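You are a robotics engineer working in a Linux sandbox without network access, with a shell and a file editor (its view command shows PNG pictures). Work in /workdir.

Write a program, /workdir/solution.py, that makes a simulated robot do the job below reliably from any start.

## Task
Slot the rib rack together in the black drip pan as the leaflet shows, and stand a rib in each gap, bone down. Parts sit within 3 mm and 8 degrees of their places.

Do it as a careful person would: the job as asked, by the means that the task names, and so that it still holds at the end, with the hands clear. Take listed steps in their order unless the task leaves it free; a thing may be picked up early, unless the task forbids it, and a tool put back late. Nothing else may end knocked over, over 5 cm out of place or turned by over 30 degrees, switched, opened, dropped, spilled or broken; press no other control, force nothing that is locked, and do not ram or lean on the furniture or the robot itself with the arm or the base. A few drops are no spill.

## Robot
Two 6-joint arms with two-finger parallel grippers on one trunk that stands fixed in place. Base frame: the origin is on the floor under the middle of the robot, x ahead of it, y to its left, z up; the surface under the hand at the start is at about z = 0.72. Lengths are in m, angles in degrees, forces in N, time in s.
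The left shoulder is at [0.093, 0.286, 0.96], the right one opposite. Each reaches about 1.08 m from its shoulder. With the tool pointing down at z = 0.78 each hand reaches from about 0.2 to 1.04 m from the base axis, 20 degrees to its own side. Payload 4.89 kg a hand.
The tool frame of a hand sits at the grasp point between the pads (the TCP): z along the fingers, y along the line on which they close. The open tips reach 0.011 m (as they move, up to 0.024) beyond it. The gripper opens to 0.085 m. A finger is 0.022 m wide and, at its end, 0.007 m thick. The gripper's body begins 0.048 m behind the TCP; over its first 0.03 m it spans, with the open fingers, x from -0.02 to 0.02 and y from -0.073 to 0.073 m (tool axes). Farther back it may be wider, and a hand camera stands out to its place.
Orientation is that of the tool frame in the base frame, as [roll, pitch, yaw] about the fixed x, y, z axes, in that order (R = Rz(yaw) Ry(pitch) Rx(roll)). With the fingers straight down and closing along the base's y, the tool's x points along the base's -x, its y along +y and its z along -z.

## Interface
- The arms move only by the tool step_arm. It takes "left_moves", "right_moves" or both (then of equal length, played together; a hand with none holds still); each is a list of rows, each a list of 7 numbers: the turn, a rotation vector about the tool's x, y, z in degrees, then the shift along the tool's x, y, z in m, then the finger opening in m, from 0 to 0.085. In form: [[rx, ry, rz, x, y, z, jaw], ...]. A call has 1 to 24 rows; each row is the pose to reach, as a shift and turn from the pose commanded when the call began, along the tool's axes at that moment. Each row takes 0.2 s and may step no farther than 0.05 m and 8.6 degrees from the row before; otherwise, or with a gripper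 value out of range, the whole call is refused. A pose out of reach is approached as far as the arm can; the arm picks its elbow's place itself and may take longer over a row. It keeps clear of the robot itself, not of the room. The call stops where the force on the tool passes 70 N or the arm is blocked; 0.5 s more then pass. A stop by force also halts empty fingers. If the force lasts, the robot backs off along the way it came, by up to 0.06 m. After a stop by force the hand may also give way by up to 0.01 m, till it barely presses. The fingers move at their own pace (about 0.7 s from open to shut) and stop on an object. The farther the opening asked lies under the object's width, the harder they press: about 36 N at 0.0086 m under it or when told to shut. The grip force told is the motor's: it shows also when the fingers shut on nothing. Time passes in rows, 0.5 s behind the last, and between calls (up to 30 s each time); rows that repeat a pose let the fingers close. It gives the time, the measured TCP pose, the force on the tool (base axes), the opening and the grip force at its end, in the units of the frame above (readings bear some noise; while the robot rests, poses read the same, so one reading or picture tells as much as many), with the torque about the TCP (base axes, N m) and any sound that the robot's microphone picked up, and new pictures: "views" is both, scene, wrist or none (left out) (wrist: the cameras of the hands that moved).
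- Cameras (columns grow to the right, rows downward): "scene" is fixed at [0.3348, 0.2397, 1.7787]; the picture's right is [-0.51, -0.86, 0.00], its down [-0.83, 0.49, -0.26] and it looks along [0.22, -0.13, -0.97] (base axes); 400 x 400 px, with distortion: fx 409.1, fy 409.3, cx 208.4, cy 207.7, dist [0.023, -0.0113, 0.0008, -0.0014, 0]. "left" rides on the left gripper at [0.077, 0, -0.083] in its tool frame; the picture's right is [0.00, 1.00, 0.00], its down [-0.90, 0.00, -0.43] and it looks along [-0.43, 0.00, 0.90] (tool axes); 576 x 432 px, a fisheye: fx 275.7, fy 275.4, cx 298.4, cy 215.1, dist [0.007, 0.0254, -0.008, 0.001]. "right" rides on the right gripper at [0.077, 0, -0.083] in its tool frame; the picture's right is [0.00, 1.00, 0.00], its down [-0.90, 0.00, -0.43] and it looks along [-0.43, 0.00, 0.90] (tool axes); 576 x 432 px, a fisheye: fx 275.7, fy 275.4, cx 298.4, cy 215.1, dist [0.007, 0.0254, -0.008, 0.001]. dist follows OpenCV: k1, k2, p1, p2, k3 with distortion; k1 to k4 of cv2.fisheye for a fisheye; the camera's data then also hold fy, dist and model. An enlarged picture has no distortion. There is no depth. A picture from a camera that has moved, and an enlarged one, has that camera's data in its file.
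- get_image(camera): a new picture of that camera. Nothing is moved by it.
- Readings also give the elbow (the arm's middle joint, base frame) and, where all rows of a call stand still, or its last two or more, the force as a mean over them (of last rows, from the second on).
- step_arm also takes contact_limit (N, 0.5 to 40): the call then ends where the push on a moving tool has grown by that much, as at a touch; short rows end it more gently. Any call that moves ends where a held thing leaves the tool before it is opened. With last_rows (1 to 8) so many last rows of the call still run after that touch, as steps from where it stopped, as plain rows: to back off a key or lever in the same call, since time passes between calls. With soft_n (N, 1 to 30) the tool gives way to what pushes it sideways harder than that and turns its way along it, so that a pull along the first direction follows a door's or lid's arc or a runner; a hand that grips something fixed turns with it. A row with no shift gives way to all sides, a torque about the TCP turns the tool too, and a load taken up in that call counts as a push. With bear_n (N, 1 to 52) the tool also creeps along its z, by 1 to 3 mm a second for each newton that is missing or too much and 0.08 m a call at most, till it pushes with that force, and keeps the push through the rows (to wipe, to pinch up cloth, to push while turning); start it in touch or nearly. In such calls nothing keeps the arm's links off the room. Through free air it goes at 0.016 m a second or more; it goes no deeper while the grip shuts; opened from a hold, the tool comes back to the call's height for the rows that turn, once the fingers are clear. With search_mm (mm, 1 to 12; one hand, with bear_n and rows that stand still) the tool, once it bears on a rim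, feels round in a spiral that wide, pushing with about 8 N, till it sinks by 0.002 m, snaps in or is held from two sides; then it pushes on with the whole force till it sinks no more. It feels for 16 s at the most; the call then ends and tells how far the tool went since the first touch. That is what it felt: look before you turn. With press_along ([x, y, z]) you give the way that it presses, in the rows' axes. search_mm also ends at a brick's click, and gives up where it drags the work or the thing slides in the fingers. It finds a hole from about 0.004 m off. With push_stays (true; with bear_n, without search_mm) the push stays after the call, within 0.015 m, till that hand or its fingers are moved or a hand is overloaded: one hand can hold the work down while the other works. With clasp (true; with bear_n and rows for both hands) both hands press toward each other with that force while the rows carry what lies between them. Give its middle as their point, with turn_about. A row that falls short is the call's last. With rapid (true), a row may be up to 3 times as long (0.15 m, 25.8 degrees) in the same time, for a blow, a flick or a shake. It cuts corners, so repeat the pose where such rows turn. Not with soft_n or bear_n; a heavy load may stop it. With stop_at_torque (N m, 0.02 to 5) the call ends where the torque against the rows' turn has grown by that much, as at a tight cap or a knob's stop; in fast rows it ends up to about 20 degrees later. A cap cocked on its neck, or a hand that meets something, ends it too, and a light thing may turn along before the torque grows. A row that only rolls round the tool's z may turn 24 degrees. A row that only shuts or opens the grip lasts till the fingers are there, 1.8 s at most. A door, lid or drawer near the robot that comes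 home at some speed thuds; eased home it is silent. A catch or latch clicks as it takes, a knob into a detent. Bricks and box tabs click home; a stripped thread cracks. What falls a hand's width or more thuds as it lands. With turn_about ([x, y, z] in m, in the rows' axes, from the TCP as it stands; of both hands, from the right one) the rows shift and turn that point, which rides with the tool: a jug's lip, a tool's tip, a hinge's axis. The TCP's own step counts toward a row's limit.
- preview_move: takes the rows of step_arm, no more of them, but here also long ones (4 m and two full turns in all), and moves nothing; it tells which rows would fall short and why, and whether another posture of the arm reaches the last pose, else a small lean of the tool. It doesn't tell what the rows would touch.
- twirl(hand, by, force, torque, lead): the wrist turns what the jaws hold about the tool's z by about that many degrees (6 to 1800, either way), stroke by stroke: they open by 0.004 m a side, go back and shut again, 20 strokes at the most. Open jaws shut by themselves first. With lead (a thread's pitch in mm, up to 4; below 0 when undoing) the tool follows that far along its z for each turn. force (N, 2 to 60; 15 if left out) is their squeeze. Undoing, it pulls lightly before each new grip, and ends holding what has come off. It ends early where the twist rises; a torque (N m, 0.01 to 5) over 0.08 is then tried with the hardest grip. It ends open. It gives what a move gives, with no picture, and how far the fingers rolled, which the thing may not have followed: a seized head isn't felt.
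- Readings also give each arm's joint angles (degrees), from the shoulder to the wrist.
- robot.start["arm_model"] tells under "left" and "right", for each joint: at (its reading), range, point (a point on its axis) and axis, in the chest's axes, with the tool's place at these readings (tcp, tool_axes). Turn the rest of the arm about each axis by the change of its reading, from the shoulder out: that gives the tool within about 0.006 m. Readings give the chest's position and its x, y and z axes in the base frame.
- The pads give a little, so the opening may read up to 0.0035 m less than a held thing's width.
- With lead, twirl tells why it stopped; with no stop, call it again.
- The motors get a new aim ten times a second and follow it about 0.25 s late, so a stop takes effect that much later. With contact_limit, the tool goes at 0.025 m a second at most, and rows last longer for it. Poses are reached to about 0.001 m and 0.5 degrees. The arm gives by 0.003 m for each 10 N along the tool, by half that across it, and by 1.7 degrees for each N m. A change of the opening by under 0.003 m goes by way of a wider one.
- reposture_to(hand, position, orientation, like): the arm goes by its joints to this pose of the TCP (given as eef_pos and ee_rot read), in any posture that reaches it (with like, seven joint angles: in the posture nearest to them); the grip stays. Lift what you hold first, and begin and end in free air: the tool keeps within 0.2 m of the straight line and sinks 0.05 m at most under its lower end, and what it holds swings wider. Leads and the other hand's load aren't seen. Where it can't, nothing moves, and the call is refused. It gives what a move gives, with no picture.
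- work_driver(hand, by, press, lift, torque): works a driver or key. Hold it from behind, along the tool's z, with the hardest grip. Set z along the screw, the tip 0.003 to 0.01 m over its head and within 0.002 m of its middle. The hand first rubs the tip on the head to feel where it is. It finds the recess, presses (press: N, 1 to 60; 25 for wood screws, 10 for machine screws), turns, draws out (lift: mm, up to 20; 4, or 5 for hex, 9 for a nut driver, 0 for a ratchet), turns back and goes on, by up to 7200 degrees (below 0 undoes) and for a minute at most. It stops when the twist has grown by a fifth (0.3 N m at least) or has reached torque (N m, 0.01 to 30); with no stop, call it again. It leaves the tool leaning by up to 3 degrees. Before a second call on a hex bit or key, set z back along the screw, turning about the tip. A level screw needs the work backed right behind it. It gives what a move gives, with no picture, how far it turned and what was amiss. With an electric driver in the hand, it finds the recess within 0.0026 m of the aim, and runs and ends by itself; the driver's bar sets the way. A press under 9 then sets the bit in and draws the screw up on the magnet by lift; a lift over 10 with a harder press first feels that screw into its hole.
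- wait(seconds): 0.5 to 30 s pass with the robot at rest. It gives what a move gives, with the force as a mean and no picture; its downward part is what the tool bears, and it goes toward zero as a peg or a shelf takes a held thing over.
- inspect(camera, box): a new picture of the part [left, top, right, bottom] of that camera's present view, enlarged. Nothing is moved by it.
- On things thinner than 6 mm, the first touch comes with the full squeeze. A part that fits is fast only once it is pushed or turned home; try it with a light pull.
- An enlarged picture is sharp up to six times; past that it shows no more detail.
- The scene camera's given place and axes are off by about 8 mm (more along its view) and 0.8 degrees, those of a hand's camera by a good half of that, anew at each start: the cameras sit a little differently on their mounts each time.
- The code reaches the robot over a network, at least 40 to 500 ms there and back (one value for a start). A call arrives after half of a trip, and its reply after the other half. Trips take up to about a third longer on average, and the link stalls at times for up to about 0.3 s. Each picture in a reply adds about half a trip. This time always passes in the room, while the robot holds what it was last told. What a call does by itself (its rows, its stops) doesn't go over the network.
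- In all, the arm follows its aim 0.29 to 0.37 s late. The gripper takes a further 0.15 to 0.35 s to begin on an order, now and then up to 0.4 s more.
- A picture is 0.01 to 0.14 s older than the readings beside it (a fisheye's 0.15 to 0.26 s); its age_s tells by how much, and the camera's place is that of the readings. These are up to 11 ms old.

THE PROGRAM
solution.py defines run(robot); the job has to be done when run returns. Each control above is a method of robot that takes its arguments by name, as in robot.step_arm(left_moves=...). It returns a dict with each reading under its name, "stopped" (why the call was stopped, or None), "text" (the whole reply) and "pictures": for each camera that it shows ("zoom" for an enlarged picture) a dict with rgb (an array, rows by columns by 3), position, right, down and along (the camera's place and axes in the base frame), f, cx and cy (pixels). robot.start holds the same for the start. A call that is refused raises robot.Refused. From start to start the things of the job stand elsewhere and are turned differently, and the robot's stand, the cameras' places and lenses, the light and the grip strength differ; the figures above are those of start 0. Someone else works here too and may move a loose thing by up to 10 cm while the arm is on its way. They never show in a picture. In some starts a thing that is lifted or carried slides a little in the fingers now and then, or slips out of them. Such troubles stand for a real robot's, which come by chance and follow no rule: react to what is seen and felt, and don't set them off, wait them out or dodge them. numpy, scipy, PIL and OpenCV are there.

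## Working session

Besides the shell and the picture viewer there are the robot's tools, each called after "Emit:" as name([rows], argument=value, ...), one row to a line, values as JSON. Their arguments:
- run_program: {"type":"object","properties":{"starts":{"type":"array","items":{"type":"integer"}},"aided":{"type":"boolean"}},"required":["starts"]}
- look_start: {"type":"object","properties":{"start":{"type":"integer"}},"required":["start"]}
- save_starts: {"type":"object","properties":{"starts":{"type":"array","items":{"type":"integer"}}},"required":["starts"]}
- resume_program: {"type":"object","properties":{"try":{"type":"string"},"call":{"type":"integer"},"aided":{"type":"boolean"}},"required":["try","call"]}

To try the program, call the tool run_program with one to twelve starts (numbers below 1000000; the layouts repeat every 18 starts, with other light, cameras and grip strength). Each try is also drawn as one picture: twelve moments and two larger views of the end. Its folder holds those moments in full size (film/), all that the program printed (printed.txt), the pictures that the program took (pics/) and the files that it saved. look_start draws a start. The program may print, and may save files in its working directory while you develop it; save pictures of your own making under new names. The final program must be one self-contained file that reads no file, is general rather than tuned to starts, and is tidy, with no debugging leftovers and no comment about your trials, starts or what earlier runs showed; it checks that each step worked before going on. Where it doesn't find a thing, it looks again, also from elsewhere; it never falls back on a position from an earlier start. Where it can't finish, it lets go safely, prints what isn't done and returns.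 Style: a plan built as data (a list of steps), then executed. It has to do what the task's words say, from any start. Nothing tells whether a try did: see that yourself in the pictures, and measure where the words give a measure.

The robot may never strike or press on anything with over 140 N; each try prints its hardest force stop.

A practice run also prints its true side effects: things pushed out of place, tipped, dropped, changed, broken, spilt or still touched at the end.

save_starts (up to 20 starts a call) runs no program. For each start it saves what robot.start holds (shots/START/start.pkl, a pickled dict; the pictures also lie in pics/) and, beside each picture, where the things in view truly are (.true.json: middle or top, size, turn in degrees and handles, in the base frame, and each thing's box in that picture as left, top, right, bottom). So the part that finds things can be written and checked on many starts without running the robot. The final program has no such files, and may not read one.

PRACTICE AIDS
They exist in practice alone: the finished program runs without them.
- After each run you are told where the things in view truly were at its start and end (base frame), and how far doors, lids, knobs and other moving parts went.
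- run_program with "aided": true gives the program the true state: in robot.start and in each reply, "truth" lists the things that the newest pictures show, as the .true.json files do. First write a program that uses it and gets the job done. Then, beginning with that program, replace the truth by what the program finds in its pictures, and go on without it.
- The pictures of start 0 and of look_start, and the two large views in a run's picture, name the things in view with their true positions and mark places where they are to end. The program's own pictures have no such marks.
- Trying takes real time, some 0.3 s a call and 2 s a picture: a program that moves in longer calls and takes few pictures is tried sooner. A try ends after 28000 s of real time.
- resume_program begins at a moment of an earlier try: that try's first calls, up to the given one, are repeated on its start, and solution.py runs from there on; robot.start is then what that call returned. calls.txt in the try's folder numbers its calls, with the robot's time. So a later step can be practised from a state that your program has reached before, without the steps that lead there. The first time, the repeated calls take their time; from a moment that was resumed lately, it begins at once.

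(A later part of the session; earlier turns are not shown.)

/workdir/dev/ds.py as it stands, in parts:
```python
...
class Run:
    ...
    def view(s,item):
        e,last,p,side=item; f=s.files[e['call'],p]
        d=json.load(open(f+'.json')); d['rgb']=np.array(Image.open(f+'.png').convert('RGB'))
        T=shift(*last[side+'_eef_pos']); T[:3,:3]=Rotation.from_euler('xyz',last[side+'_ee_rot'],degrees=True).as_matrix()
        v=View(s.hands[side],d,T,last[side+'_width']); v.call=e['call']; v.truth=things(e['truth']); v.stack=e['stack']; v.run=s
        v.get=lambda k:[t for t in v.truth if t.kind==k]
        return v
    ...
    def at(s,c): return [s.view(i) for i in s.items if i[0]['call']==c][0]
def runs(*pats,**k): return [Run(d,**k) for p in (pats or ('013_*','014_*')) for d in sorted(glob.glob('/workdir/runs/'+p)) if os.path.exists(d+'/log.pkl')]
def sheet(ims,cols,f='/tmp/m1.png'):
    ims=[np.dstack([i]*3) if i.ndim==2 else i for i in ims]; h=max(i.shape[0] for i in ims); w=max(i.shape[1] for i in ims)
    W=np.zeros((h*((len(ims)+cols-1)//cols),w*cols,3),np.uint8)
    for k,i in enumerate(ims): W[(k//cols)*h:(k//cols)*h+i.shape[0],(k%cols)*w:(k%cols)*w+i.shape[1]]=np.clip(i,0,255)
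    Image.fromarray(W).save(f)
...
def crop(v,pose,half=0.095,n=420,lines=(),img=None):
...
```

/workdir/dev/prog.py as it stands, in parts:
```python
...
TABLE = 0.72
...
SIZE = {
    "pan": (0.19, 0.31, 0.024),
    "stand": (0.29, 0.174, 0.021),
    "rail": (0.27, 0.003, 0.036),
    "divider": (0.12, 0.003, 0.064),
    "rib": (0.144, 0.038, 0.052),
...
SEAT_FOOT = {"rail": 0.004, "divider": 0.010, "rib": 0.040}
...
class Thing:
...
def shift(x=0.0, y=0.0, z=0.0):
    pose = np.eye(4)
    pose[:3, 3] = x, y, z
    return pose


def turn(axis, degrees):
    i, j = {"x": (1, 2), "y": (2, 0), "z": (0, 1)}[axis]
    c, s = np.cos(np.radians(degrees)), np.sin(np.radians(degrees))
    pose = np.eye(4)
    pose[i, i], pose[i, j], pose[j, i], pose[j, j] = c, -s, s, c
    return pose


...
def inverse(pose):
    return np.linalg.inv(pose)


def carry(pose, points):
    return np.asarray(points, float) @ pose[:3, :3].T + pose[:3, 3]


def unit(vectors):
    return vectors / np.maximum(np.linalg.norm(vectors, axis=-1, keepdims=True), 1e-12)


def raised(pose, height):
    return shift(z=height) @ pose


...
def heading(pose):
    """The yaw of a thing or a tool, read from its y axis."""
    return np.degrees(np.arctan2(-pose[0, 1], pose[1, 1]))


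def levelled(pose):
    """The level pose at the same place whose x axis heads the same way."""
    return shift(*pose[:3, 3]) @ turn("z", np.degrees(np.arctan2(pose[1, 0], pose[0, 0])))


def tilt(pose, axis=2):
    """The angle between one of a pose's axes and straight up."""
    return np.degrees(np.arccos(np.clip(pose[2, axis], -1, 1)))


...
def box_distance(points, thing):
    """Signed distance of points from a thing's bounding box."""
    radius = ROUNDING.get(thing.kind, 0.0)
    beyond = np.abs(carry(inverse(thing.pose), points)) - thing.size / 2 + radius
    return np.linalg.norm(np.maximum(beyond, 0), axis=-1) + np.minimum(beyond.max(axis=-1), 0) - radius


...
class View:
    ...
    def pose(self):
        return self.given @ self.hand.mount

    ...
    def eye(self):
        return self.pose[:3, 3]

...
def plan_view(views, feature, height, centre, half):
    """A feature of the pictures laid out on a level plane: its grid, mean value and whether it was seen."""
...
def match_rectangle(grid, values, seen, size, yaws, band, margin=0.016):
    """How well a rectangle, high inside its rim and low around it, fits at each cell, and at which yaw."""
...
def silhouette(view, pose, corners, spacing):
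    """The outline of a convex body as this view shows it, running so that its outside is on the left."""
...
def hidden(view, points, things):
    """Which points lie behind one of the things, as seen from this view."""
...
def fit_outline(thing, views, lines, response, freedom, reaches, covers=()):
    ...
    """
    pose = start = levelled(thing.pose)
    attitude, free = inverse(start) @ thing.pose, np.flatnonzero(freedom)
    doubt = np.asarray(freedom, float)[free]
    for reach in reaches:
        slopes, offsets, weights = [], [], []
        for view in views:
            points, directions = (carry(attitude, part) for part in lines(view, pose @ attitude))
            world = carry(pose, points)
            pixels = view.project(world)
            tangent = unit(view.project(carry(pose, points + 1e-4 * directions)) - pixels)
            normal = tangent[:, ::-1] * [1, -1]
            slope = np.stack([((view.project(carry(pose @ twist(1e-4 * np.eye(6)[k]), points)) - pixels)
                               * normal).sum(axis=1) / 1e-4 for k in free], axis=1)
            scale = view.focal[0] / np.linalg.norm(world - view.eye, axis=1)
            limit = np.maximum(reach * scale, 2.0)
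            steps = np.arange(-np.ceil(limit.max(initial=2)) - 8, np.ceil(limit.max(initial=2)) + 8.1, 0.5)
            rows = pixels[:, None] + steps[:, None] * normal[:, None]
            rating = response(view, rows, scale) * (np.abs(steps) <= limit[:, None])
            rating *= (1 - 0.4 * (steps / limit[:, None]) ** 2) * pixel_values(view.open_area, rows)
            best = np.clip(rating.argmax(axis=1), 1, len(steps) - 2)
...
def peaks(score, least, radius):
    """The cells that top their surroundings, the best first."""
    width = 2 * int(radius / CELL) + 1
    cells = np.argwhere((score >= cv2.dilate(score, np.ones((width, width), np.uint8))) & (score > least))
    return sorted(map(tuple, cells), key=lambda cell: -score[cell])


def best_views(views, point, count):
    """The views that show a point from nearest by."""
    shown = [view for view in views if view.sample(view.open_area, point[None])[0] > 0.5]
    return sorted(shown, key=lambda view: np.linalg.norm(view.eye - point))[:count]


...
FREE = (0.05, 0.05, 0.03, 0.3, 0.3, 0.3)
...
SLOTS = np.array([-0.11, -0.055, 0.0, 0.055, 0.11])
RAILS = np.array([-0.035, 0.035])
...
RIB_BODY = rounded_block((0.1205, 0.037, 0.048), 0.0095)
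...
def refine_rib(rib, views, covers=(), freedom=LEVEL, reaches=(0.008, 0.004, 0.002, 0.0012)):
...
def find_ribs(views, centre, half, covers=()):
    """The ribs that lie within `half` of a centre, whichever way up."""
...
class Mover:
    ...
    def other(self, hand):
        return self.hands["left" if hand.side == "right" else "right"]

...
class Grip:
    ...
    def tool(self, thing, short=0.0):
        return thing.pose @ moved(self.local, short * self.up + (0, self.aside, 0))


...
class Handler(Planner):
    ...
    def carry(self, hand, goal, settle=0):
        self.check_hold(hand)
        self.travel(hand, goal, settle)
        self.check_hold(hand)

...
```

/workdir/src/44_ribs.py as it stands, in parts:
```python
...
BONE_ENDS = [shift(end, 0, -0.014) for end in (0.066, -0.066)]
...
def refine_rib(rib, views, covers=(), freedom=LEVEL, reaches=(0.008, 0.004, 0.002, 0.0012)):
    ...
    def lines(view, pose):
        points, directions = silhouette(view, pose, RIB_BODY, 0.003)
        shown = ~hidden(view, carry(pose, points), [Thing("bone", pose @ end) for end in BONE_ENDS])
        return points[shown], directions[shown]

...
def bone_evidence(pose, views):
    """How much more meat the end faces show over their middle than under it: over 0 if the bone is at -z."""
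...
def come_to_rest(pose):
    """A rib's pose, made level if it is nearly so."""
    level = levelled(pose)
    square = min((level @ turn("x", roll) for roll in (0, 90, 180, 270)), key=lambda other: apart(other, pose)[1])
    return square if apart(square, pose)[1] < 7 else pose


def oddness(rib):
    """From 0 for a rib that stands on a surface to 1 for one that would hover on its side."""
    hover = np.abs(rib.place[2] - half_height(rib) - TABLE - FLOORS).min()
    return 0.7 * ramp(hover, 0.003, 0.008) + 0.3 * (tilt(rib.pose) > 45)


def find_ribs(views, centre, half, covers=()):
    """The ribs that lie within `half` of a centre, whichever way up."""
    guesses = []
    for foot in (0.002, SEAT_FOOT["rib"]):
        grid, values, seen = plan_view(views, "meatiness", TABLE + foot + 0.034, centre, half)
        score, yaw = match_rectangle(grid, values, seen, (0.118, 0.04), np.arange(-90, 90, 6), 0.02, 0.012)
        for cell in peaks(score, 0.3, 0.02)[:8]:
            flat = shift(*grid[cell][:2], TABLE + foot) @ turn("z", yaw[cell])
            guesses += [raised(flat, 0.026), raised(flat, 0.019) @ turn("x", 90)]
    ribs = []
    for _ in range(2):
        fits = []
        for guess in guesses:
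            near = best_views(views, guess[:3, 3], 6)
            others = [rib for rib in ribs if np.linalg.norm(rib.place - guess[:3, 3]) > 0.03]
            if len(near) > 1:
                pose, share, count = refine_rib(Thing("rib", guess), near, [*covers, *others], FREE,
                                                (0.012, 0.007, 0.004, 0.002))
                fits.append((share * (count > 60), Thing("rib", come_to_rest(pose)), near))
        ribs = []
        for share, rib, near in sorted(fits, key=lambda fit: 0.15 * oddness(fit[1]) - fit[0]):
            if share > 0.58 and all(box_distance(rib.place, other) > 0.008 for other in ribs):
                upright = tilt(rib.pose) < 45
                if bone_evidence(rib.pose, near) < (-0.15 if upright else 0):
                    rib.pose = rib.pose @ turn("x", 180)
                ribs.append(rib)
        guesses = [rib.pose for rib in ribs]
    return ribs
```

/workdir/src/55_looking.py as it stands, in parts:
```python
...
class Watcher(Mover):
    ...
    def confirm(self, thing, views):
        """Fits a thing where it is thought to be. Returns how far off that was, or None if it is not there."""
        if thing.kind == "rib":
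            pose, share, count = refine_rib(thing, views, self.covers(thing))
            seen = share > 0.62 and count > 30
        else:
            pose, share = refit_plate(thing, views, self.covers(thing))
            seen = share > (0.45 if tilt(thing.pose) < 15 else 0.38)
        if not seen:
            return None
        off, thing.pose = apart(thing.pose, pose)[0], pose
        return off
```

```bash
cd /workdir/dev; export OMP_NUM_THREADS=1 OPENBLAS_NUM_THREADS=1; cat > t.py <<'E'
from ds import *
r=Run('023_start48'); V=[r.at(c) for c in (321,323,325)]
T=shift(0.754,0.022,0.779)@turn('x',90)
pan=Thing('pan',shift(0.7617,-0.0063,0.732))
plates=[Thing('divider',pan.pose@shift(0,y,0.03)) for y in SLOTS]+[Thing('rail',pan.pose@shift(x,0,0.01)@turn('z',90)) for x in RAILS]
ims=[crop(v,shift(0.76,0.03,0.78),0.11,420) for v in V]+[crop(v,shift(0.76,0.03,0.78),0.11,420,img=255*v.meatiness) for v in V]
sheet(ims,3)
nb=Thing('rib',shift(0.762,0.077,0.786))
for roll in (90,-90):
  for cov in (plates,plates+[nb]):
    p,sh,n=refine_rib(Thing('rib',shift(0.754,0.022,0.779)@turn('x',roll)),V,cov,FREE,(0.012,0.007,0.004,0.002)); print(roll,p[:3,3]*1000,tilt(p),sh,n)
for foot in (0.002,0.04):
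    grid, values, seen = plan_view(V, "meatiness", TABLE + foot + 0.034, (0.7626,0.02), (0.2,0.2))
    score, yaw = match_rectangle(grid, values, seen, (0.118, 0.04), np.arange(-90, 90, 6), 0.02, 0.012)
    print([(np.round(grid[c][:2],3).tolist(),round(float(score[c]),2),yaw[c]) for c in peaks(score,0.1,0.02)[:8]])
E
python3 t.py
```

```text
90 [755.    21.93 795.01] 119.24295281394957 0.8539823008849557 193
90 [754.95  22.21 795.86] 118.73089482705026 0.7344398340248963 177
-90 [755.34  22.23 794.88] 65.41771663286188 0.823045267489712 200
-90 [755.34  22.23 794.88] 65.41771663286188 0.823045267489712 200
[([0.759, 0.012], 0.42, np.int64(0)), ([0.783, 0.012], 0.41, np.int64(0)), ([0.767, 0.084], 0.4, np.int64(0)), ([0.727, 0.052], 0.38, np.int64(84)), ([0.823, 0.052], 0.38, np.int64(84)), ([0.923, -0.148], 0.37, np.int64(0)), ([0.891, -0.18], 0.29, np.int64(-84)), ([0.847, 0.1], 0.26, np.int64(30))]
[([0.763, 0.08], 0.79, np.int64(0)), ([0.759, 0.016], 0.59, np.int64(0)), ([0.719, 0.052], 0.51, np.int64(84)), ([0.803, 0.052], 0.49, np.int64(84)), ([0.891, -0.108], 0.34, np.int64(0)), ([0.859, -0.112], 0.33, np.int64(-66)), ([0.587, 0.016], 0.2, np.int64(84)), ([0.587, 0.1], 0.2, np.int64(-84))]
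```

View /tmp/m1.png

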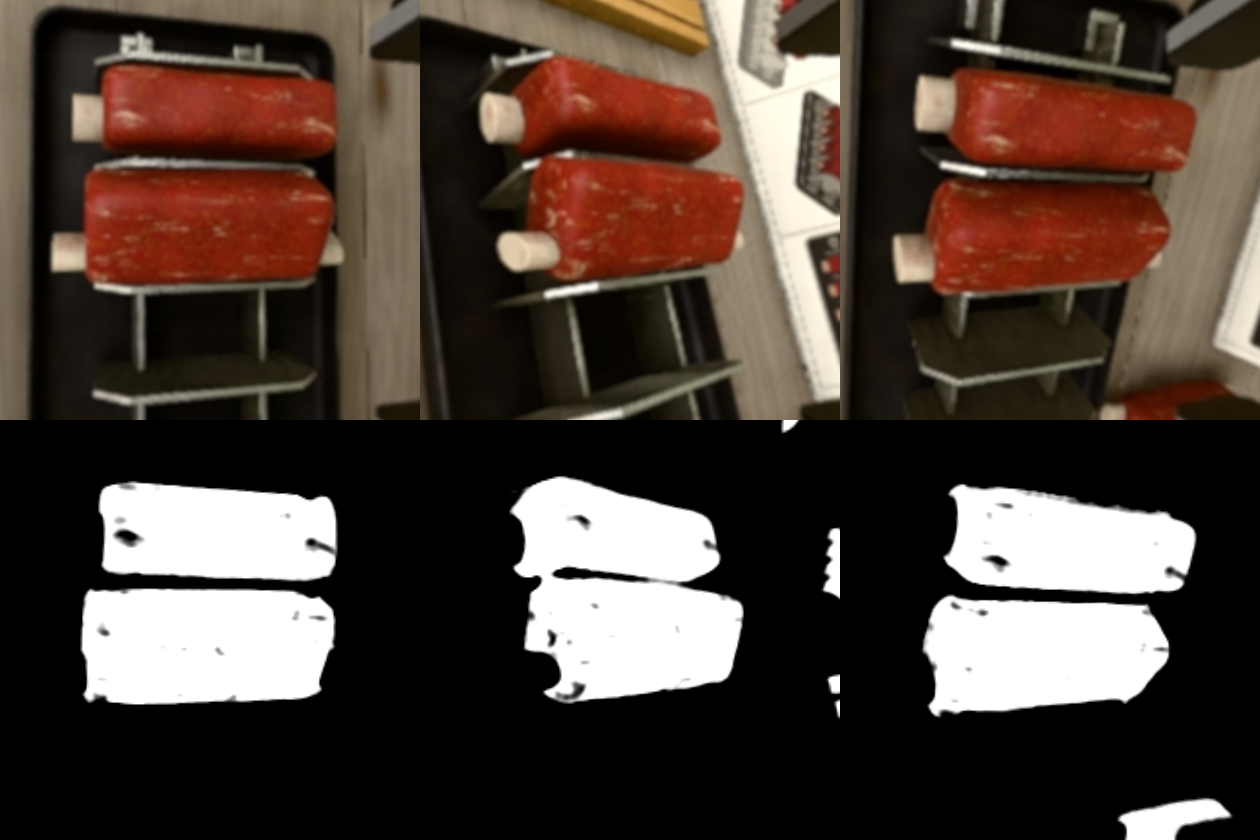

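```bash
cd /workdir/dev; export OMP_NUM_THREADS=1 OPENBLAS_NUM_THREADS=1; cat > t.py <<'E'
from ds import *
r=Run('023_start48'); V=[r.at(c) for c in (321,323,325)]
pan=Thing('pan',shift(0.7617,-0.0063,0.732))
plates=[Thing('divider',pan.pose@shift(0,y,0.03)) for y in SLOTS]+[Thing('rail',pan.pose@shift(x,0,0.01)@turn('z',90)) for x in RAILS]
o=prog.refine_rib
def f(rib,*a):
    r=o(rib,*a); print(rib.place*1000,round(tilt(rib.pose)),'->',r[0][:3,3]*1000,round(tilt(r[0])),round(heading(levelled(r[0]))),round(r[1],2),r[2]); return r
prog.refine_rib=f
print([x.place*1000 for x in find_ribs(V,np.array([0.7626,0.0197,0.895]),(0.2,0.2),plates)])
E
python3 t.py; python3 lg.py 023_start132 300 440 rib | grep -v "pic r\|pic l" | cut -c1-220 | head -120
```

```text
[758.6  11.7 748. ] 0 -> [757.69  11.59 746.78] 3 3 0.2 32
[758.6  11.7 741. ] 90 -> [756.89   8.72 747.72] 91 6 0.16 29
[782.6  11.7 748. ] 0 -> [757.03  17.32 783.46] 16 1 0.48 130
[782.6  11.7 741. ] 90 -> [784.32  18.   735.41] 90 -4 0.22 24
[766.6  83.7 748. ] 0 -> [767.34  79.21 766.03] 8 -2 0.41 113
[766.6  83.7 741. ] 90 -> [766.47  80.15 779.59] 95 1 0.63 124
[726.6  51.7 748. ] 0 -> [721.16  60.21 794.14] 4 84 0.22 69
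[726.6  51.7 741. ] 90 -> [728.63  68.2  784.64] 85 80 0.19 55
[822.6  51.7 748. ] 0 -> [800.06  36.05 785.14] 3 86 0.28 87
[822.6  51.7 741. ] 90 -> [826.12  55.17 737.38] 90 86 0.29 32
[762.6  79.7 786. ] 0 -> [761.76  76.63 787.77] 3 0 0.91 258
[762.6  79.7 779. ] 90 -> [766.21  78.5  783.46] 96 0 0.77 158
[758.6  15.7 786. ] 0 -> [756.96  20.08 788.24] 8 -2 0.36 94
[758.6  15.7 779. ] 90 -> [756.95  22.56 791.48] 86 -1 0.56 136
[718.6  51.7 786. ] 0 -> [720.89  51.68 774.25] 1 84 0.15 38
[718.6  51.7 779. ] 90 -> [725.09  40.91 783.95] 88 84 0.28 79
[802.6  51.7 786. ] 0 -> [800.98  56.9  785.36] 3 85 0.26 71
[802.6  51.7 779. ] 90 -> [793.87  36.4  790.92] 86 85 0.29 81
[761.76  76.63 787.77] 0 -> [761.8   76.64 787.82] 3 0 0.91 258
[array([761.8 ,  76.64, 787.82])]
  !! 57 126.8 ['bear_down', 'work_in', 'insert'] [] stopped in row 2 (left hand): it sank and bears again, or is held from two sides; the comm
  !! 90 201.3 ['bear_down', 'work_in', 'insert'] [] stopped in row 2 (left hand): it sank and bears again, or is held from two sides; the comm
  !! 212 429.2 ['go', 'travel', 'carry'] ['heard: thud', 'stopped in row 9 (right hand): the held thing left the tool; the commanded pose is now the measured one'] stopped in row 9 (right hand): the held thing left the t
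300 590.5 r let_go bring_rib [0.7639, 0.0182, 0.8539] [180.0, 0.1, 179.8] w 0.0417 F [0.9, 0.6, 1.0]  (0.762, 0.019, 0.786, 0.0, 0) (0.944, -0.115, 0.746, 68.0, 0) (0.761, 0.076, 0.786, -180.0, 0) (0.757, -0.287, 0.75, -
301 592.9 r go travel [0.7591, 0.0179, 0.8924] [180.0, 0.0, -179.8] w 0.0854 F [-0.3, 0.2, -0.1]  
302 593 check_pan [ 0.7612 -0.0086  0.732 ]
302 593 confirm rib 0.0012 [0.762  0.0181 0.786 ]
303 597.6 r go travel [0.759, -0.2879, 0.8757] [-179.7, 0.2, 92.9] w 0.0605 F [0.3, -0.7, 0.6]  
304 598 confirm rib 0.0013 [ 0.7565 -0.2884  0.7492]
305 599.8 r take bring_rib [0.7582, -0.2869, 0.8227] [-179.8, 0.3, 91.8] w 0.0605 F [-0.1, 0.0, 0.7]  
306 600 confirm rib 0.0001 [ 0.7566 -0.2885  0.7492]
307 601.4 r close_on take [0.7579, -0.2864, 0.8157] [-179.8, 0.3, 91.8] w 0.0605 F [0.3, -0.4, 0.2]  
308 603.7 r close_on take [0.7571, -0.2883, 0.7803] [-179.9, -0.1, 91.8] w 0.0605 F [0.6, 1.6, 0.0]  
309 605.5 r set_jaw close_on [0.757, -0.2883, 0.7804] [-179.9, -0.2, 91.8] w 0.038 F [-0.5, 0.1, 0.2]  
309 606 close_on rib right True 0.038 [-0.5  0.1  0.2]
310 606.8 r lift take [0.757, -0.2882, 0.7999] [180.0, -0.2, 91.8] w 0.038 F [-0.1, -0.3, -2.5]  (0.757, -0.287, 0.77, -88.0, 0)
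311 608.4 r go travel [0.756, -0.2891, 0.8916] [180.0, -0.2, 91.8] w 0.0265 F [-0.1, 0.7, -0.3]  (0.701, -0.286, 0.743, -94.0, 90)
311 608 take raised Dropped()
312 612.6 r go travel [0.7694, -0.2879, 0.9286] [179.9, -0.1, -179.9] w 0.0853 F [0.3, 0.3, -1.2]  
314 615.4 r go travel [0.6878, -0.3274, 0.9088] [164.2, 27.0, 172.6] w 0.0853 F [0.5, -0.6, 0.2]  
316 618.6 r go travel [0.7458, -0.2258, 0.9174] [-157.7, 7.5, -177.1] w 0.0853 F [0.6, 0.2, -0.8]  
318 623.7 r go travel [0.6956, -0.3667, 0.8816] [179.9, 35.0, -93.6] w 0.0853 F [-0.2, 0.8, 0.2]  
320 628.3 r go travel [0.6599, -0.2842, 0.8978] [-179.7, 20.2, 176.8] w 0.0853 F [-0.3, -0.4, 0.1]  
321 628 locate_ribs 4 [(0.943, -0.117, 0.746, 0), (0.7, -0.288, 0.744, 83), (0.762, 0.018, 0.786, 0), (0.761, 0.075, 0.786, 0)]
322 632.9 r go travel [0.9386, -0.1228, 0.874] [-179.9, 15.1, -113.0] w 0.0603 F [0.0, 0.1, -0.3]  
323 633 confirm rib 0.0015 [ 0.9438 -0.1158  0.7464]
324 635.1 r take bring_rib [0.942, -0.1204, 0.8205] [180.0, 15.0, -112.1] w 0.0603 F [0.1, -1.1, 0.5]  
325 635 confirm rib 0.0005 [ 0.944  -0.1154  0.7464]
326 636.7 r close_on take [0.9428, -0.1188, 0.8146] [180.0, 15.0, -112.1] w 0.0603 F [0.1, 0.1, -0.2]  
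327 639.1 r close_on take [0.9434, -0.1159, 0.7797] [180.0, 15.0, -112.1] w 0.0603 F [0.7, -0.3, 0.1]  
328 640.9 r set_jaw close_on [0.9434, -0.116, 0.78] [180.0, 15.0, -112.1] w 0.038 F [-0.1, -0.3, -0.4]  
328 641 close_on rib right True 0.038 [-0.1 -0.3 -0.4]
329 642.4 r lift take [0.9427, -0.1179, 0.8004] [180.0, 15.0, -112.1] w 0.038 F [0.4, -0.4, -2.4]  (0.943, -0.116, 0.766, 68.0, 0)
330 644.0 r go travel [0.9413, -0.1185, 0.8948] [180.0, 15.0, -112.1] w 0.038 F [-0.9, -0.4, -2.0]  (0.942, -0.117, 0.861, 68.0, 0)
330 644 take rib right right [ 0.944  -0.1154  0.7464] 0.5281
331 647.6 r go travel [0.7622, -0.0368, 0.8947] [-179.8, 14.9, 180.0] w 0.038 F [-0.2, 0.6, -2.2]  (0.763, -0.037, 0.861, 0.0, 0)
332 648 check_pan [ 0.7615 -0.0085  0.732 ]
333 649.2 r go travel [0.7613, -0.0364, 0.894] [-179.8, 14.9, 180.0] w 0.038 F [-0.4, -0.8, -1.6]  (0.763, -0.036, 0.86, 0.0, 0)
334 650.4 r go travel [0.7605, -0.0369, 0.8715] [-179.8, 14.9, -179.9] w 0.038 F [1.1, 0.1, -4.0]  (0.762, -0.037, 0.838, 0.0, 0)
335 653.8 r lower bring_rib [0.762, -0.0343, 0.8239] [-179.8, 14.9, -179.9] w 0.038 F [0.4, 0.0, -2.5]  (0.763, -0.035, 0.79, 0.0, 0)
336 655.3 r lower bring_rib [0.7598, -0.0372, 0.8202] [179.7, 15.1, 179.9] w 0.038 F [0.7, 0.6, 1.0]  (0.761, -0.037, 0.786, 0.0, 0)
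336 655 lower a rib in gap 3 [ 0.7607 -0.0363  0.8196] [-0.0009 -0.0009  0.0006]
337 656.7 r centre bring_rib [0.7596, -0.0368, 0.8201] [-180.0, 15.1, -180.0] w 0.038 F [2.0, -1.8, 2.9]  
338 658.1 r centre bring_rib [0.7601, -0.0368, 0.82] [-180.0, 15.0, -180.0] w 0.038 F [0.0, -2.5, 3.1]  
339 660.4 r set_jaw let_go [0.7599, -0.0368, 0.82] [-180.0, 15.1, 179.9] w 0.0416 F [-0.4, 0.0, -0.1]  
340 662.1 r let_go bring_rib [0.7616, -0.037, 0.854] [179.9, 15.1, 179.9] w 0.0416 F [-0.2, -0.7, 0.4]  
341 664.1 r go travel [0.7615, -0.0358, 0.8928] [-180.0, 0.0, 180.0] w 0.0845 F [0.1, 0.1, 0.0]  
342 664 check_pan [ 0.7614 -0.0084  0.732 ]
342 664 confirm rib 0.0015 [ 0.7609 -0.0374  0.786 ]
343 669.1 r go park [0.4171, -0.5506, 1.0489] [179.8, 0.2, 180.0] w 0.0845 F [0.5, -0.1, -0.8]  
344 674.3 l go travel [0.7069, -0.2601, 0.8674] [-171.7, 28.7, 90.1] w 0.0761 F [-0.3, -0.4, -0.3]  
345 674 confirm rib None [ 0.7004 -0.2878  0.7444]
345 674 take rib left None [ 0.7004 -0.2878  0.7444] 2.7139
346 679.7 l go park [0.3582, 0.3778, 1.0511] [-179.8, 0.1, -179.9] w 0.0761 F [-0.7, -0.4, -0.1]  
347 683.3 r go travel [0.7108, -0.2884, 0.9269] [-180.0, 0.0, -180.0] w 0.0845 F [0.3, 0.5, 0.5]  
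349 686.1 r go travel [0.6322, -0.3243, 0.911] [164.0, 27.0, 172.5] w 0.0845 F [0.2, -0.4, -0.5]  
351 689.3 r go travel [0.689, -0.2236, 0.9175] [-157.7, 7.5, -177.0] w 0.0845 F [-0.9, -0.6, -0.2]  
353 694.4 r go travel [0.6967, -0.3648, 0.8811] [-179.7, 35.2, -93.5] w 0.0845 F [0.0, 0.2, -0.2]  
355 699.0 r go travel [0.6597, -0.2841, 0.8963] [179.8, 20.3, 176.2] w 0.0845 F [-0.4, -0.3, 0.0]  
356 699 locate_ribs 4 [(0.7, -0.287, 0.744, 90), (0.761, -0.037, 0.786, 0), (0.762, 0.018, 0.786, 0), (0.761, 0.075, 0.786, 0)]
357 703.0 r go park [0.4211, -0.5479, 1.0474] [179.9, 0.3, 180.0] w 0.0845 F [-0.7, 0.0, 0.6]  
358 708.2 l go travel [0.7017, -0.2576, 0.8603] [-180.0, 15.0, 86.0] w 0.0761 F [0.2, -0.2, 0.3]  
359 708 confirm rib None [ 0.7002 -0.2869  0.744 ]
359 708 take rib left None [ 0.7002 -0.2869  0.744 ] 1.8573
360 713.5 l go park [0.3598, 0.3819, 1.0536] [-179.8, 0.1, 180.0] w 0.0761 F [-0.4, -0.2, 1.3]  
361 716.9 r go travel [0.6885, -0.2969, 0.9248] [179.8, 10.1, -130.0] w 0.0845 F [0.7, 0.4, 0.9]  
363 721.9 r go travel [0.6894, -0.273, 0.9272] [-179.8, 10.0, 130.0] w 0.0845 F [0.5, 0.4, 0.1]  
365 725.5 r go travel [0.6258, -0.2558, 0.908] [-166.1, 29.3, -173.2] w 0.0845 F [0.1, -0.1, 0.1]  
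367 730.4 r go travel [0.6958, -0.3685, 0.8803] [179.7, 35.1, -93.4] w 0.0845 F [0.8, 0.6, -0.7]  
369 735.0 r go travel [0.6596, -0.2857, 0.8977] [179.8, 20.2, 176.7] w 0.0845 F [-0.2, -0.1, 0.1]  
370 735 locate_ribs 4 [(0.7, -0.287, 0.744, 90), (0.761, -0.037, 0.786, 0), (0.762, 0.018, 0.786, 0), (0.761, 0.075, 0.786, 0)]
371 739.0 r go park [0.421, -0.549, 1.0493] [179.8, 0.2, -179.9] w 0.0845 F [-1.7, 0.2, -1.0]  
372 744.2 l go travel [0.7021, -0.2571, 0.8614] [179.8, 15.0, 86.1] w 0.0761 F [0.5, -0.9, 1.0]  
373 744 confirm rib None [ 0.6999 -0.2874  0.7442]
373 744 take rib left None [ 0.6999 -0.2874  0.7442] 1.8571
374 750.4 l go park [0.3587, 0.3834, 1.0522] [-179.9, 0.1, 179.9] w 0.0761 F [0.3, -0.3, -0.6]  
375 753.7 r go travel [0.7284, -0.3377, 0.9173] [160.0, -0.2, -160.0] w 0.0845 F [-1.7, -0.2, 0.2]  
377 756.7 r go travel [0.6593, -0.2857, 0.9256] [-180.0, 17.8, 179.9] w 0.0845 F [0.0, -0.1, -0.6]  
379 759.9 r go travel [0.7322, -0.2582, 0.9226] [-165.8, 0.0, 149.9] w 0.0845 F [0.3, -0.3, 0.1]  
381 766.0 r go travel [0.6961, -0.3668, 0.8824] [-180.0, 35.1, -93.4] w 0.0845 F [0.5, -0.3, 0.6]  
383 770.6 r go travel [0.6592, -0.2855, 0.8962] [179.9, 20.1, 176.6] w 0.0845 F [-0.5, -0.5, -0.8]  
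384 771 locate_ribs 4 [(0.7, -0.288, 0.745, 83), (0.761, -0.037, 0.786, 0), (0.762, 0.018, 0.786, 0), (0.761, 0.075, 0.786, 0)]
385 774.6 r go park [0.42, -0.5481, 1.049] [179.8, 0.5, -180.0] w 0.0845 F [-0.1, 0.0, 0.8]  
386 779.7 l go travel [0.7097, -0.2556, 0.8658] [-171.6, 28.8, 90.2] w 0.0761 F [0.3, -1.5, 0.2]  
387 780 confirm rib None [ 0.7    -0.2878  0.7448]
387 780 take rib left None [ 0.7    -0.2878  0.7448] 2.714
388 785.0 l go park [0.3586, 0.3772, 1.0522] [-179.8, 0.2, 179.9] w 0.0761 F [0.4, 1.1, -0.3]  
389 788.6 r go travel [0.7137, -0.2849, 0.9261] [-180.0, 0.1, -180.0] w 0.0845 F [-0.3, 0.1, -0.5]  
391 791.4 r go travel [0.6303, -0.3261, 0.9091] [164.3, 27.0, 172.8] w 0.0845 F [-0.1, 0.7, 0.3]  
393 794.6 r go travel [0.6881, -0.2245, 0.9179] [-157.7, 7.3, -177.0] w 0.0845 F [0.2, -0.1, -0.2]  
395 800.1 r go travel [0.6962, -0.3674, 0.882] [-180.0, 35.1, -93.6] w 0.0845 F [0.2, -0.5, -1.3]  
397 804.7 r go travel [0.6602, -0.2859, 0.898] [179.8, 20.0, 176.7] w 0.0845 F [0.3, -1.0, -0.5]  
398 805 locate_ribs 4 [(0.7, -0.287, 0.744, 90), (0.761, -0.037, 0.786, 0), (0.762, 0.018, 0.786, 0), (0.761, 0.075, 0.786, 0)]
399 809.0 r go park [0.4177, -0.5509, 1.0489] [179.9, 0.3, -179.8] w 0.0845 F [-0.3, 0.5, 0.5]  
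400 814.2 l go travel [0.7009, -0.2558, 0.8571] [180.0, 14.9, 85.9] w 0.0761 F [-1.3, -0.1, 0.6]  
401 814 confirm rib None [ 0.7001 -0.2869  0.744 ]
401 814 take rib left None [ 0.7001 -0.2869  0.744 ] 1.8576
402 819.5 l go park [0.3626, 0.3819, 1.0515] [-179.9, 0.2, -179.9] w 0.0761 F [0.0, -0.5, 0.8]  
403 822.9 r go travel [0.6879, -0.302, 0.9271] [-179.9, 9.7, -130.1] w 0.0845 F [-1.1, 0.4, -0.2]  
405 827.9 r go travel [0.6892, -0.2741, 0.9287] [-179.8, 10.0, 129.8] w 0.0845 F [0.6, -0.9, 0.0]  
407 831.5 r go travel [0.6264, -0.2555, 0.9095] [-166.0, 29.4, -173.0] w 0.0845 F [0.2, 0.2, 1.2]  
409 836.4 r go travel [0.6955, -0.3687, 0.884] [-179.8, 35.0, -93.0] w 0.0845 F [-0.1, 0.1, 0.1]  
411 841.0 r go travel [0.6598, -0.2854, 0.8979] [179.8, 20.1, 176.8] w 0.0845 F [0.1, -0.2, 0.1]  
412 841 locate_ribs 4 [(0.7, -0.288, 0.745, 90), (0.761, -0.037, 0.786, 0), (0.762, 0.018, 0.786, 0), (0.761, 0.075, 0.786, 0)]
413 844.9 r go park [0.4206, -0.5483, 1.0519] [-180.0, 0.2, -179.8] w 0.0845 F [0.1, -0.1, -0.2]  
414 850.1 l go travel [0.703, -0.2582, 0.8595] [-179.8, 14.9, 86.1] w 0.0761 F [-0.1, 0.3, -0.2]  
415 850 confirm rib 0.0037 [ 0.7008 -0.2842  0.7447]
416 853.3 l take bring_rib [0.7015, -0.2554, 0.8] [-179.9, 14.9, 85.7] w 0.0761 F [-0.5, 0.2, 0.2]  
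417 853 confirm rib 0.0002 [ 0.7009 -0.284   0.7447]
418 854.9 l close_on take [0.7019, -0.2546, 0.7947] [-179.9, 14.9, 85.7] w 0.0761 F [0.4, -0.1, -0.2]  
419 857.2 l close_on take [0.7046, -0.2532, 0.7611] [-179.9, 14.9, 85.1] w 0.0761 F [-0.2, 0.9, 0.3]  
420 859.0 l set_jaw close_on [0.7045, -0.2532, 0.761] [-179.9, 14.9, 85.1] w 0.0518 F [0.1, 0.9, 1.7]  (0.702, -0.286, 0.743, -95.0, 90)
420 859 close_on rib left True 0.0518 [0.1 0.9 1.7]
421 860.6 l lift take [0.7052, -0.2523, 0.7778] [-179.9, 14.8, 85.1] w 0.0518 F [0.1, 0.2, -1.5]  (0.702, -0.285, 0.76, -95.0, 90)
422 862.1 l go travel [0.7026, -0.2511, 0.8689] [-179.8, 15.2, 85.2] w 0.0518 F [0.0, 0.5, -1.9]  (0.7, -0.284, 0.851, -95.0, 90)
423 866.7 l go travel [0.7298, 0.0033, 0.8862] [-133.6, 10.5, -169.2] w 0.0518 F [-0.7, -0.1, -2.2]  (0.763, -0.01, 0.873, 0.0, 45)
424 871.6 r go hand_over [0.7656, -0.0961, 0.9641] [134.3, -10.7, -169.3] w 0.066 F [0.6, -0.4, 0.2]  
425 873.0 r close_on hand_over [0.7639, -0.0565, 0.9215] [134.3, -10.8, -169.3] w 0.066 F [0.6, 0.0, 0.1]  
426 876.3 r close_on hand_over [0.7632, -0.0327, 0.8983] [134.3, -10.8, -169.3] w 0.066 F [-0.9, -0.1, 0.7]  
427 877.9 r set_jaw close_on [0.7629, -0.0327, 0.8975] [134.6, -10.5, -169.3] w 0.038 F [-0.1, -2.5, 0.0]  (0.763, -0.009, 0.873, 0.0, 45)
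```

```bash
cd /workdir/dev; export OMP_NUM_THREADS=1 OPENBLAS_NUM_THREADS=1; cat > rb.py <<'E'
from ds import *
def cases(*pats):
    C=[]
    for r in runs(*pats):
        groups=[]; cur=[]
        idx={i[0]['call']:i for i in r.items}
        for e in r.log:
            if 'note' in e:
                if e['note'][0]=='locate_ribs' and cur: groups.append(cur); cur=[]
            elif e['call'] in idx and 'locate_ribs' in e['stack'] and 'locate_pan' not in e['stack']: cur.append(idx[e['call']])
        for g in groups:
            C.append((r,g))
    return C
def load(c):
    r,g=c; vs=[r.view(i) for i in g]
    v=vs[0]; d=v.tool[:3,:3]@unit(np.array([-0.25,0,0.97])); p=v.eye+d*(0.76-v.eye[2])/d[2]
    T={}
    for v in vs:
        for t in v.truth: T[t.kind,tuple(np.round(t.place,2))]=t
    L=[]
    for t in T.values():
        if all(o.kind!=t.kind or np.linalg.norm(o.place-t.place)>0.006 for o in L): L.append(t)
    return r.name,vs[0].call,vs,p,L
def one(k):
    name,call,vs,p,T=load(C[k]); t0=time.time()
    F=find_ribs(vs,p,(0.2,0.2),[t for t in T if t.kind in('rail','divider')]); out=[]; used=[]
    for t in T:
        if t.kind!='rib': continue
        f=min(F,key=lambda f:np.linalg.norm(f.place-t.place),default=None); near=np.abs(t.place-p)[:2].max()<0.13
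        if f is None or np.linalg.norm(f.place-t.place)>0.02:
            if near: out.append(('MISS',name,call,t.place*1000,t.tilt))
            continue
        used.append(f); e=carry(inverse(t.pose),f.place)*1000
        out.append(('BAD' if abs(tilt(f.pose)-t.tilt)>10 or np.abs(e).max()>5 else 'ok',name,call,t.place*1000,t.tilt,round(tilt(f.pose)),e,near))
    out+=[('GHOST',name,call,f.place*1000,round(tilt(f.pose))) for f in F if f not in used]
    return out,time.time()-t0
if __name__=='__main__':
    C=cases(*(sys.argv[1:] or ('019_*','02*')))
    from multiprocessing import Pool
    with Pool(2) as p: R=p.map(one,range(len(C)),2)
    O=[o for r,_ in R for o in r]
    for o in O:
        if o[0]!='ok': print(*o)
    E=np.array([o[6] for o in O if o[0]=='ok']); print(len(C),'cases',len(E),'ok; rms',np.sqrt((E**2).mean(0)),'max',np.abs(E).max(0),'mean z',E[:,2].mean(),'t',np.mean([t for _,t in R]))
E
time python3 rb.py; cat > t.py <<'E'
from ds import *
r=Run('023_start132'); ims=[]
for c,P,t in ((345,(0.7004,-0.2878,0.7444),83),(359,(0.7002,-0.2869,0.744),90),(415,(0.7008,-0.2842,0.7447),90)):
    v=r.at(c)
    for z in (0,-0.001):
        T=shift(*P)@shift(z=z)@turn('z',-94)@turn('x',90); print(c,refine_rib(Thing('rib',T),[v])[1:],refine_rib(Thing('rib',T@turn('x',180)),[v])[1:])
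    p=refine_rib(Thing('rib',T),[v])[0]
    ims.append(crop(v,p,0.09,420,[(carry(p,silhouette(v,p,RIB_BODY,0.003)[0]),(0,255,0))]))
ims+=[cv2.resize(r.at(c).rgb,(420,315)) for c in (345,359,415)]
sheet(ims,3)
E
python3 t.py
```

```text
MISS 020_start113 238 [ 772. -349.  750.] 0
BAD 020_start125 232 [ 684. -316.  750.] 0 0 [5.2  2.01 0.69] False
BAD 023_start48 235 [ 645. -292.  750.] 0 12 [  1.61  -2.48 -10.39] False
BAD 023_start48 321 [754.  21. 796.] 60 117 [2.25 0.99 0.74] True
MISS 023_start48 352 [754.  22. 779.] 90
MISS 023_start48 352 [761.  21. 824.] 0
MISS 023_start48 376 [754.  21. 779.] 90
MISS 023_start48 376 [761.  84. 788.] 8
MISS 023_start48 376 [764.   9. 824.] 0
MISS 023_start48 376 [757.  52. 821.] 21
MISS 023_start48 382 [754.  21. 779.] 90
MISS 023_start48 382 [764.   9. 824.] 0
MISS 023_start48 382 [757.  52. 821.] 21
MISS 023_start48 408 [761.  84. 788.] 8
MISS 023_start48 408 [764.   9. 824.] 0
MISS 023_start48 408 [757.  52. 821.] 21
MISS 023_start48 414 [754.  21. 779.] 90
MISS 023_start48 414 [757.  52. 821.] 21
MISS 023_start48 422 [754.  21. 779.] 90
MISS 023_start48 422 [761.  84. 788.] 8
MISS 023_start48 422 [764.   9. 824.] 0
MISS 023_start48 422 [757.  52. 821.] 21
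MISS 023_start5 218 [ 772. -349.  750.] 0
79 cases 186 ok; rms [1.15 1.05 1.34] max [3.97 3.62 4.54] mean z -0.7368772695894757 t 0.768697388564484
345 (np.float64(0.625), 70) (np.float64(0.6454545454545455), 71)
345 (np.float64(0.5446428571428571), 61) (np.float64(0.5454545454545454), 60)
359 (np.float64(0.5945945945945946), 66) (np.float64(0.6216216216216216), 69)
359 (np.float64(0.5585585585585585), 62) (np.float64(0.6126126126126126), 68)
415 (np.float64(0.6216216216216216), 69) (np.float64(0.6216216216216216), 69)
415 (np.float64(0.5585585585585585), 62) (np.float64(0.6126126126126126), 68)
real	0m34.620s
user	1m4.053s
sys	0m1.381s
```

View /tmp/m1.png

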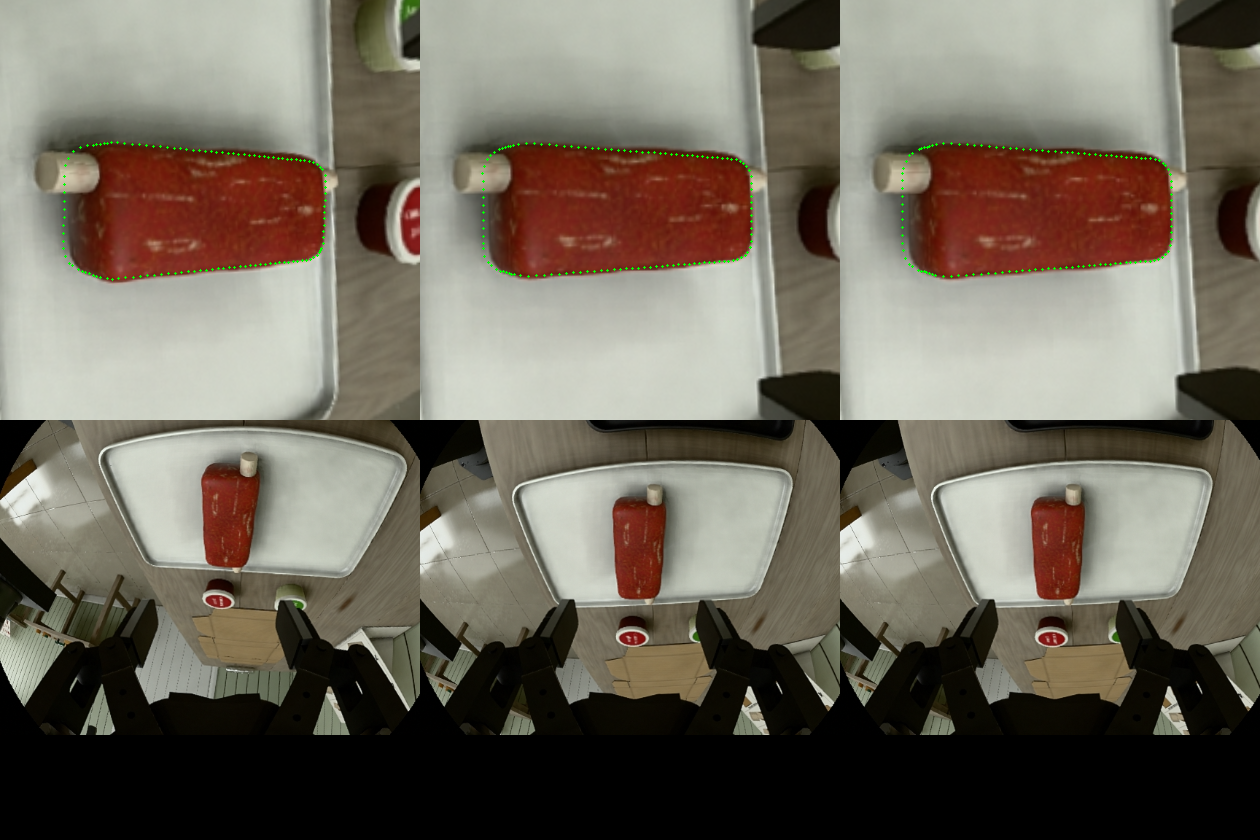

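```bash
cd /workdir; python3 - <<'E'
def sub(f,a,b,n=1):
    s=open('src/'+f).read(); assert s.count(a)==n,(f,a,s.count(a)); open('src/'+f,'w').write(s.replace(a,b))
s=open('src/44_ribs.py').read()
i=s.index('def find_ribs(')
s=s[:i]+'''def fit_rib(guess, views, covers):
    """The rib that fits best near a guess, with its bone on the side where it shows, and how well it fits."""
    near = best_views(views, guess[:3, 3], 6)
    if len(near) < 2:
        return Thing("rib", guess), 0.0
    pose, share, count = refine_rib(Thing("rib", guess), near, covers, FREE, (0.012, 0.007, 0.004, 0.002))
    rib, bone = Thing("rib", come_to_rest(pose)), bone_evidence(pose, near)
    if bone < (-0.15 if tilt(pose) < 45 else 0):
        rib.pose = rib.pose @ turn("x", 180)
    return rib, share * (count > 60)


def find_ribs(views, centre, half, covers=()):
    """The ribs that lie within `half` of a centre, whichever way up. Doubtful fits are shaken and tried again."""
    guesses = []
    for foot in (0.002, SEAT_FOOT["rib"], SEAT_FOOT["divider"] + SIZE["divider"][2]):
        grid, values, seen = plan_view(views, "meatiness", TABLE + foot + 0.034, centre, half)
        score, yaw = match_rectangle(grid, values, seen, (0.118, 0.04), np.arange(-90, 90, 6), 0.02, 0.012)
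        for cell in peaks(score, 0.3, 0.02)[:8]:
            flat = shift(*grid[cell][:2], TABLE + foot) @ turn("z", yaw[cell])
            guesses += [raised(flat, 0.026), raised(flat, 0.019) @ turn("x", 90)]
    ribs = []
    for _ in range(4):
        fits = [fit_rib(guess, views, [*covers, *(rib for rib in ribs if box_distance(guess[:3, 3], rib) > 0.005)])
                for guess in guesses]
        kept = []
        for rib, share in sorted(fits, key=lambda fit: 0.15 * oddness(fit[0]) - fit[1]):
            if share > 0.33 and all(box_distance(rib.place, other) > 0.008 for other, _ in kept):
                kept.append((rib, share))
        ribs, guesses = [rib for rib, share in kept if share > 0.58], [rib.pose for rib, _ in kept]
        for rib, share in kept:
            if share < 0.75 or tilt(rib.pose) > 5:
                guesses += [rib.pose @ turn("x", roll) for roll in (30, 60, 90, 120, 150)]
                guesses += [raised(rib.pose, rise) for rise in (0.012, -0.012)]
    return ribs
'''
open('src/44_ribs.py','w').write(s)
sub('44_ribs.py','''        shown = ~hidden(view, carry(pose, points), [Thing("bone", pose @ end) for end in BONE_ENDS])
''','''        world = carry(pose, points)
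        # Meat shows no edge against meat, so another rib spoils the outline from behind as well.
        shown = ~(hidden(view, world, [Thing("bone", pose @ end) for end in BONE_ENDS])
                  | hidden(view, 2 * world - view.eye, [other for other in covers if other.kind == "rib"]))
''')
sub('55_looking.py','''seen = share > 0.62 and count > 30''','''seen = share > (0.62 if tilt(thing.pose) < 15 else 0.45) and count > 30''')
E
cd dev; export OMP_NUM_THREADS=1 OPENBLAS_NUM_THREADS=1; time python3 rb.py
```

```text
BAD 019_start99 435 [ 598. -504.  750.] 0 13 [-1.6  -1.88  1.59] True
MISS 020_start113 238 [ 772. -349.  750.] 0
BAD 020_start125 232 [ 684. -316.  750.] 0 0 [10.85  2.65  3.19] False
BAD 021_start128 256 [ 946. -226.  746.] 0 15 [-0.04  1.62  0.5 ] False
BAD 023_start132 390 [ 701. -286.  743.] 90 80 [-0.46  0.76  1.47] True
BAD 023_start132 404 [ 701. -286.  743.] 90 76 [-1.92  0.77  1.95] True
BAD 023_start20 238 [ 946. -226.  746.] 0 14 [ 2.06  2.16 -0.07] False
MISS 023_start48 352 [754.  22. 779.] 90
MISS 023_start48 352 [761.  21. 824.] 0
MISS 023_start48 376 [754.  21. 779.] 90
MISS 023_start48 376 [761.  84. 788.] 8
MISS 023_start48 376 [757.  52. 821.] 21
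MISS 023_start48 382 [754.  21. 779.] 90
MISS 023_start48 382 [757.  52. 821.] 21
BAD 023_start48 408 [761.  84. 788.] 8 27 [-0.68  9.51 -1.5 ] True
MISS 023_start48 408 [757.  52. 821.] 21
MISS 023_start48 414 [754.  21. 779.] 90
MISS 023_start48 414 [757.  52. 821.] 21
MISS 023_start48 422 [754.  21. 779.] 90
MISS 023_start48 422 [761.  84. 788.] 8
MISS 023_start48 422 [757.  52. 821.] 21
MISS 023_start5 218 [ 772. -349.  750.] 0
GHOST 023_start76 416 [1073.11 -192.06  774.6 ] 151
79 cases 195 ok; rms [1.13 1.07 1.33] max [4.05 3.6  4.42] mean z -0.8596368356197941 t 1.8906198664556575
real	1m18.010s
user	2m31.668s
sys	0m1.263s
```

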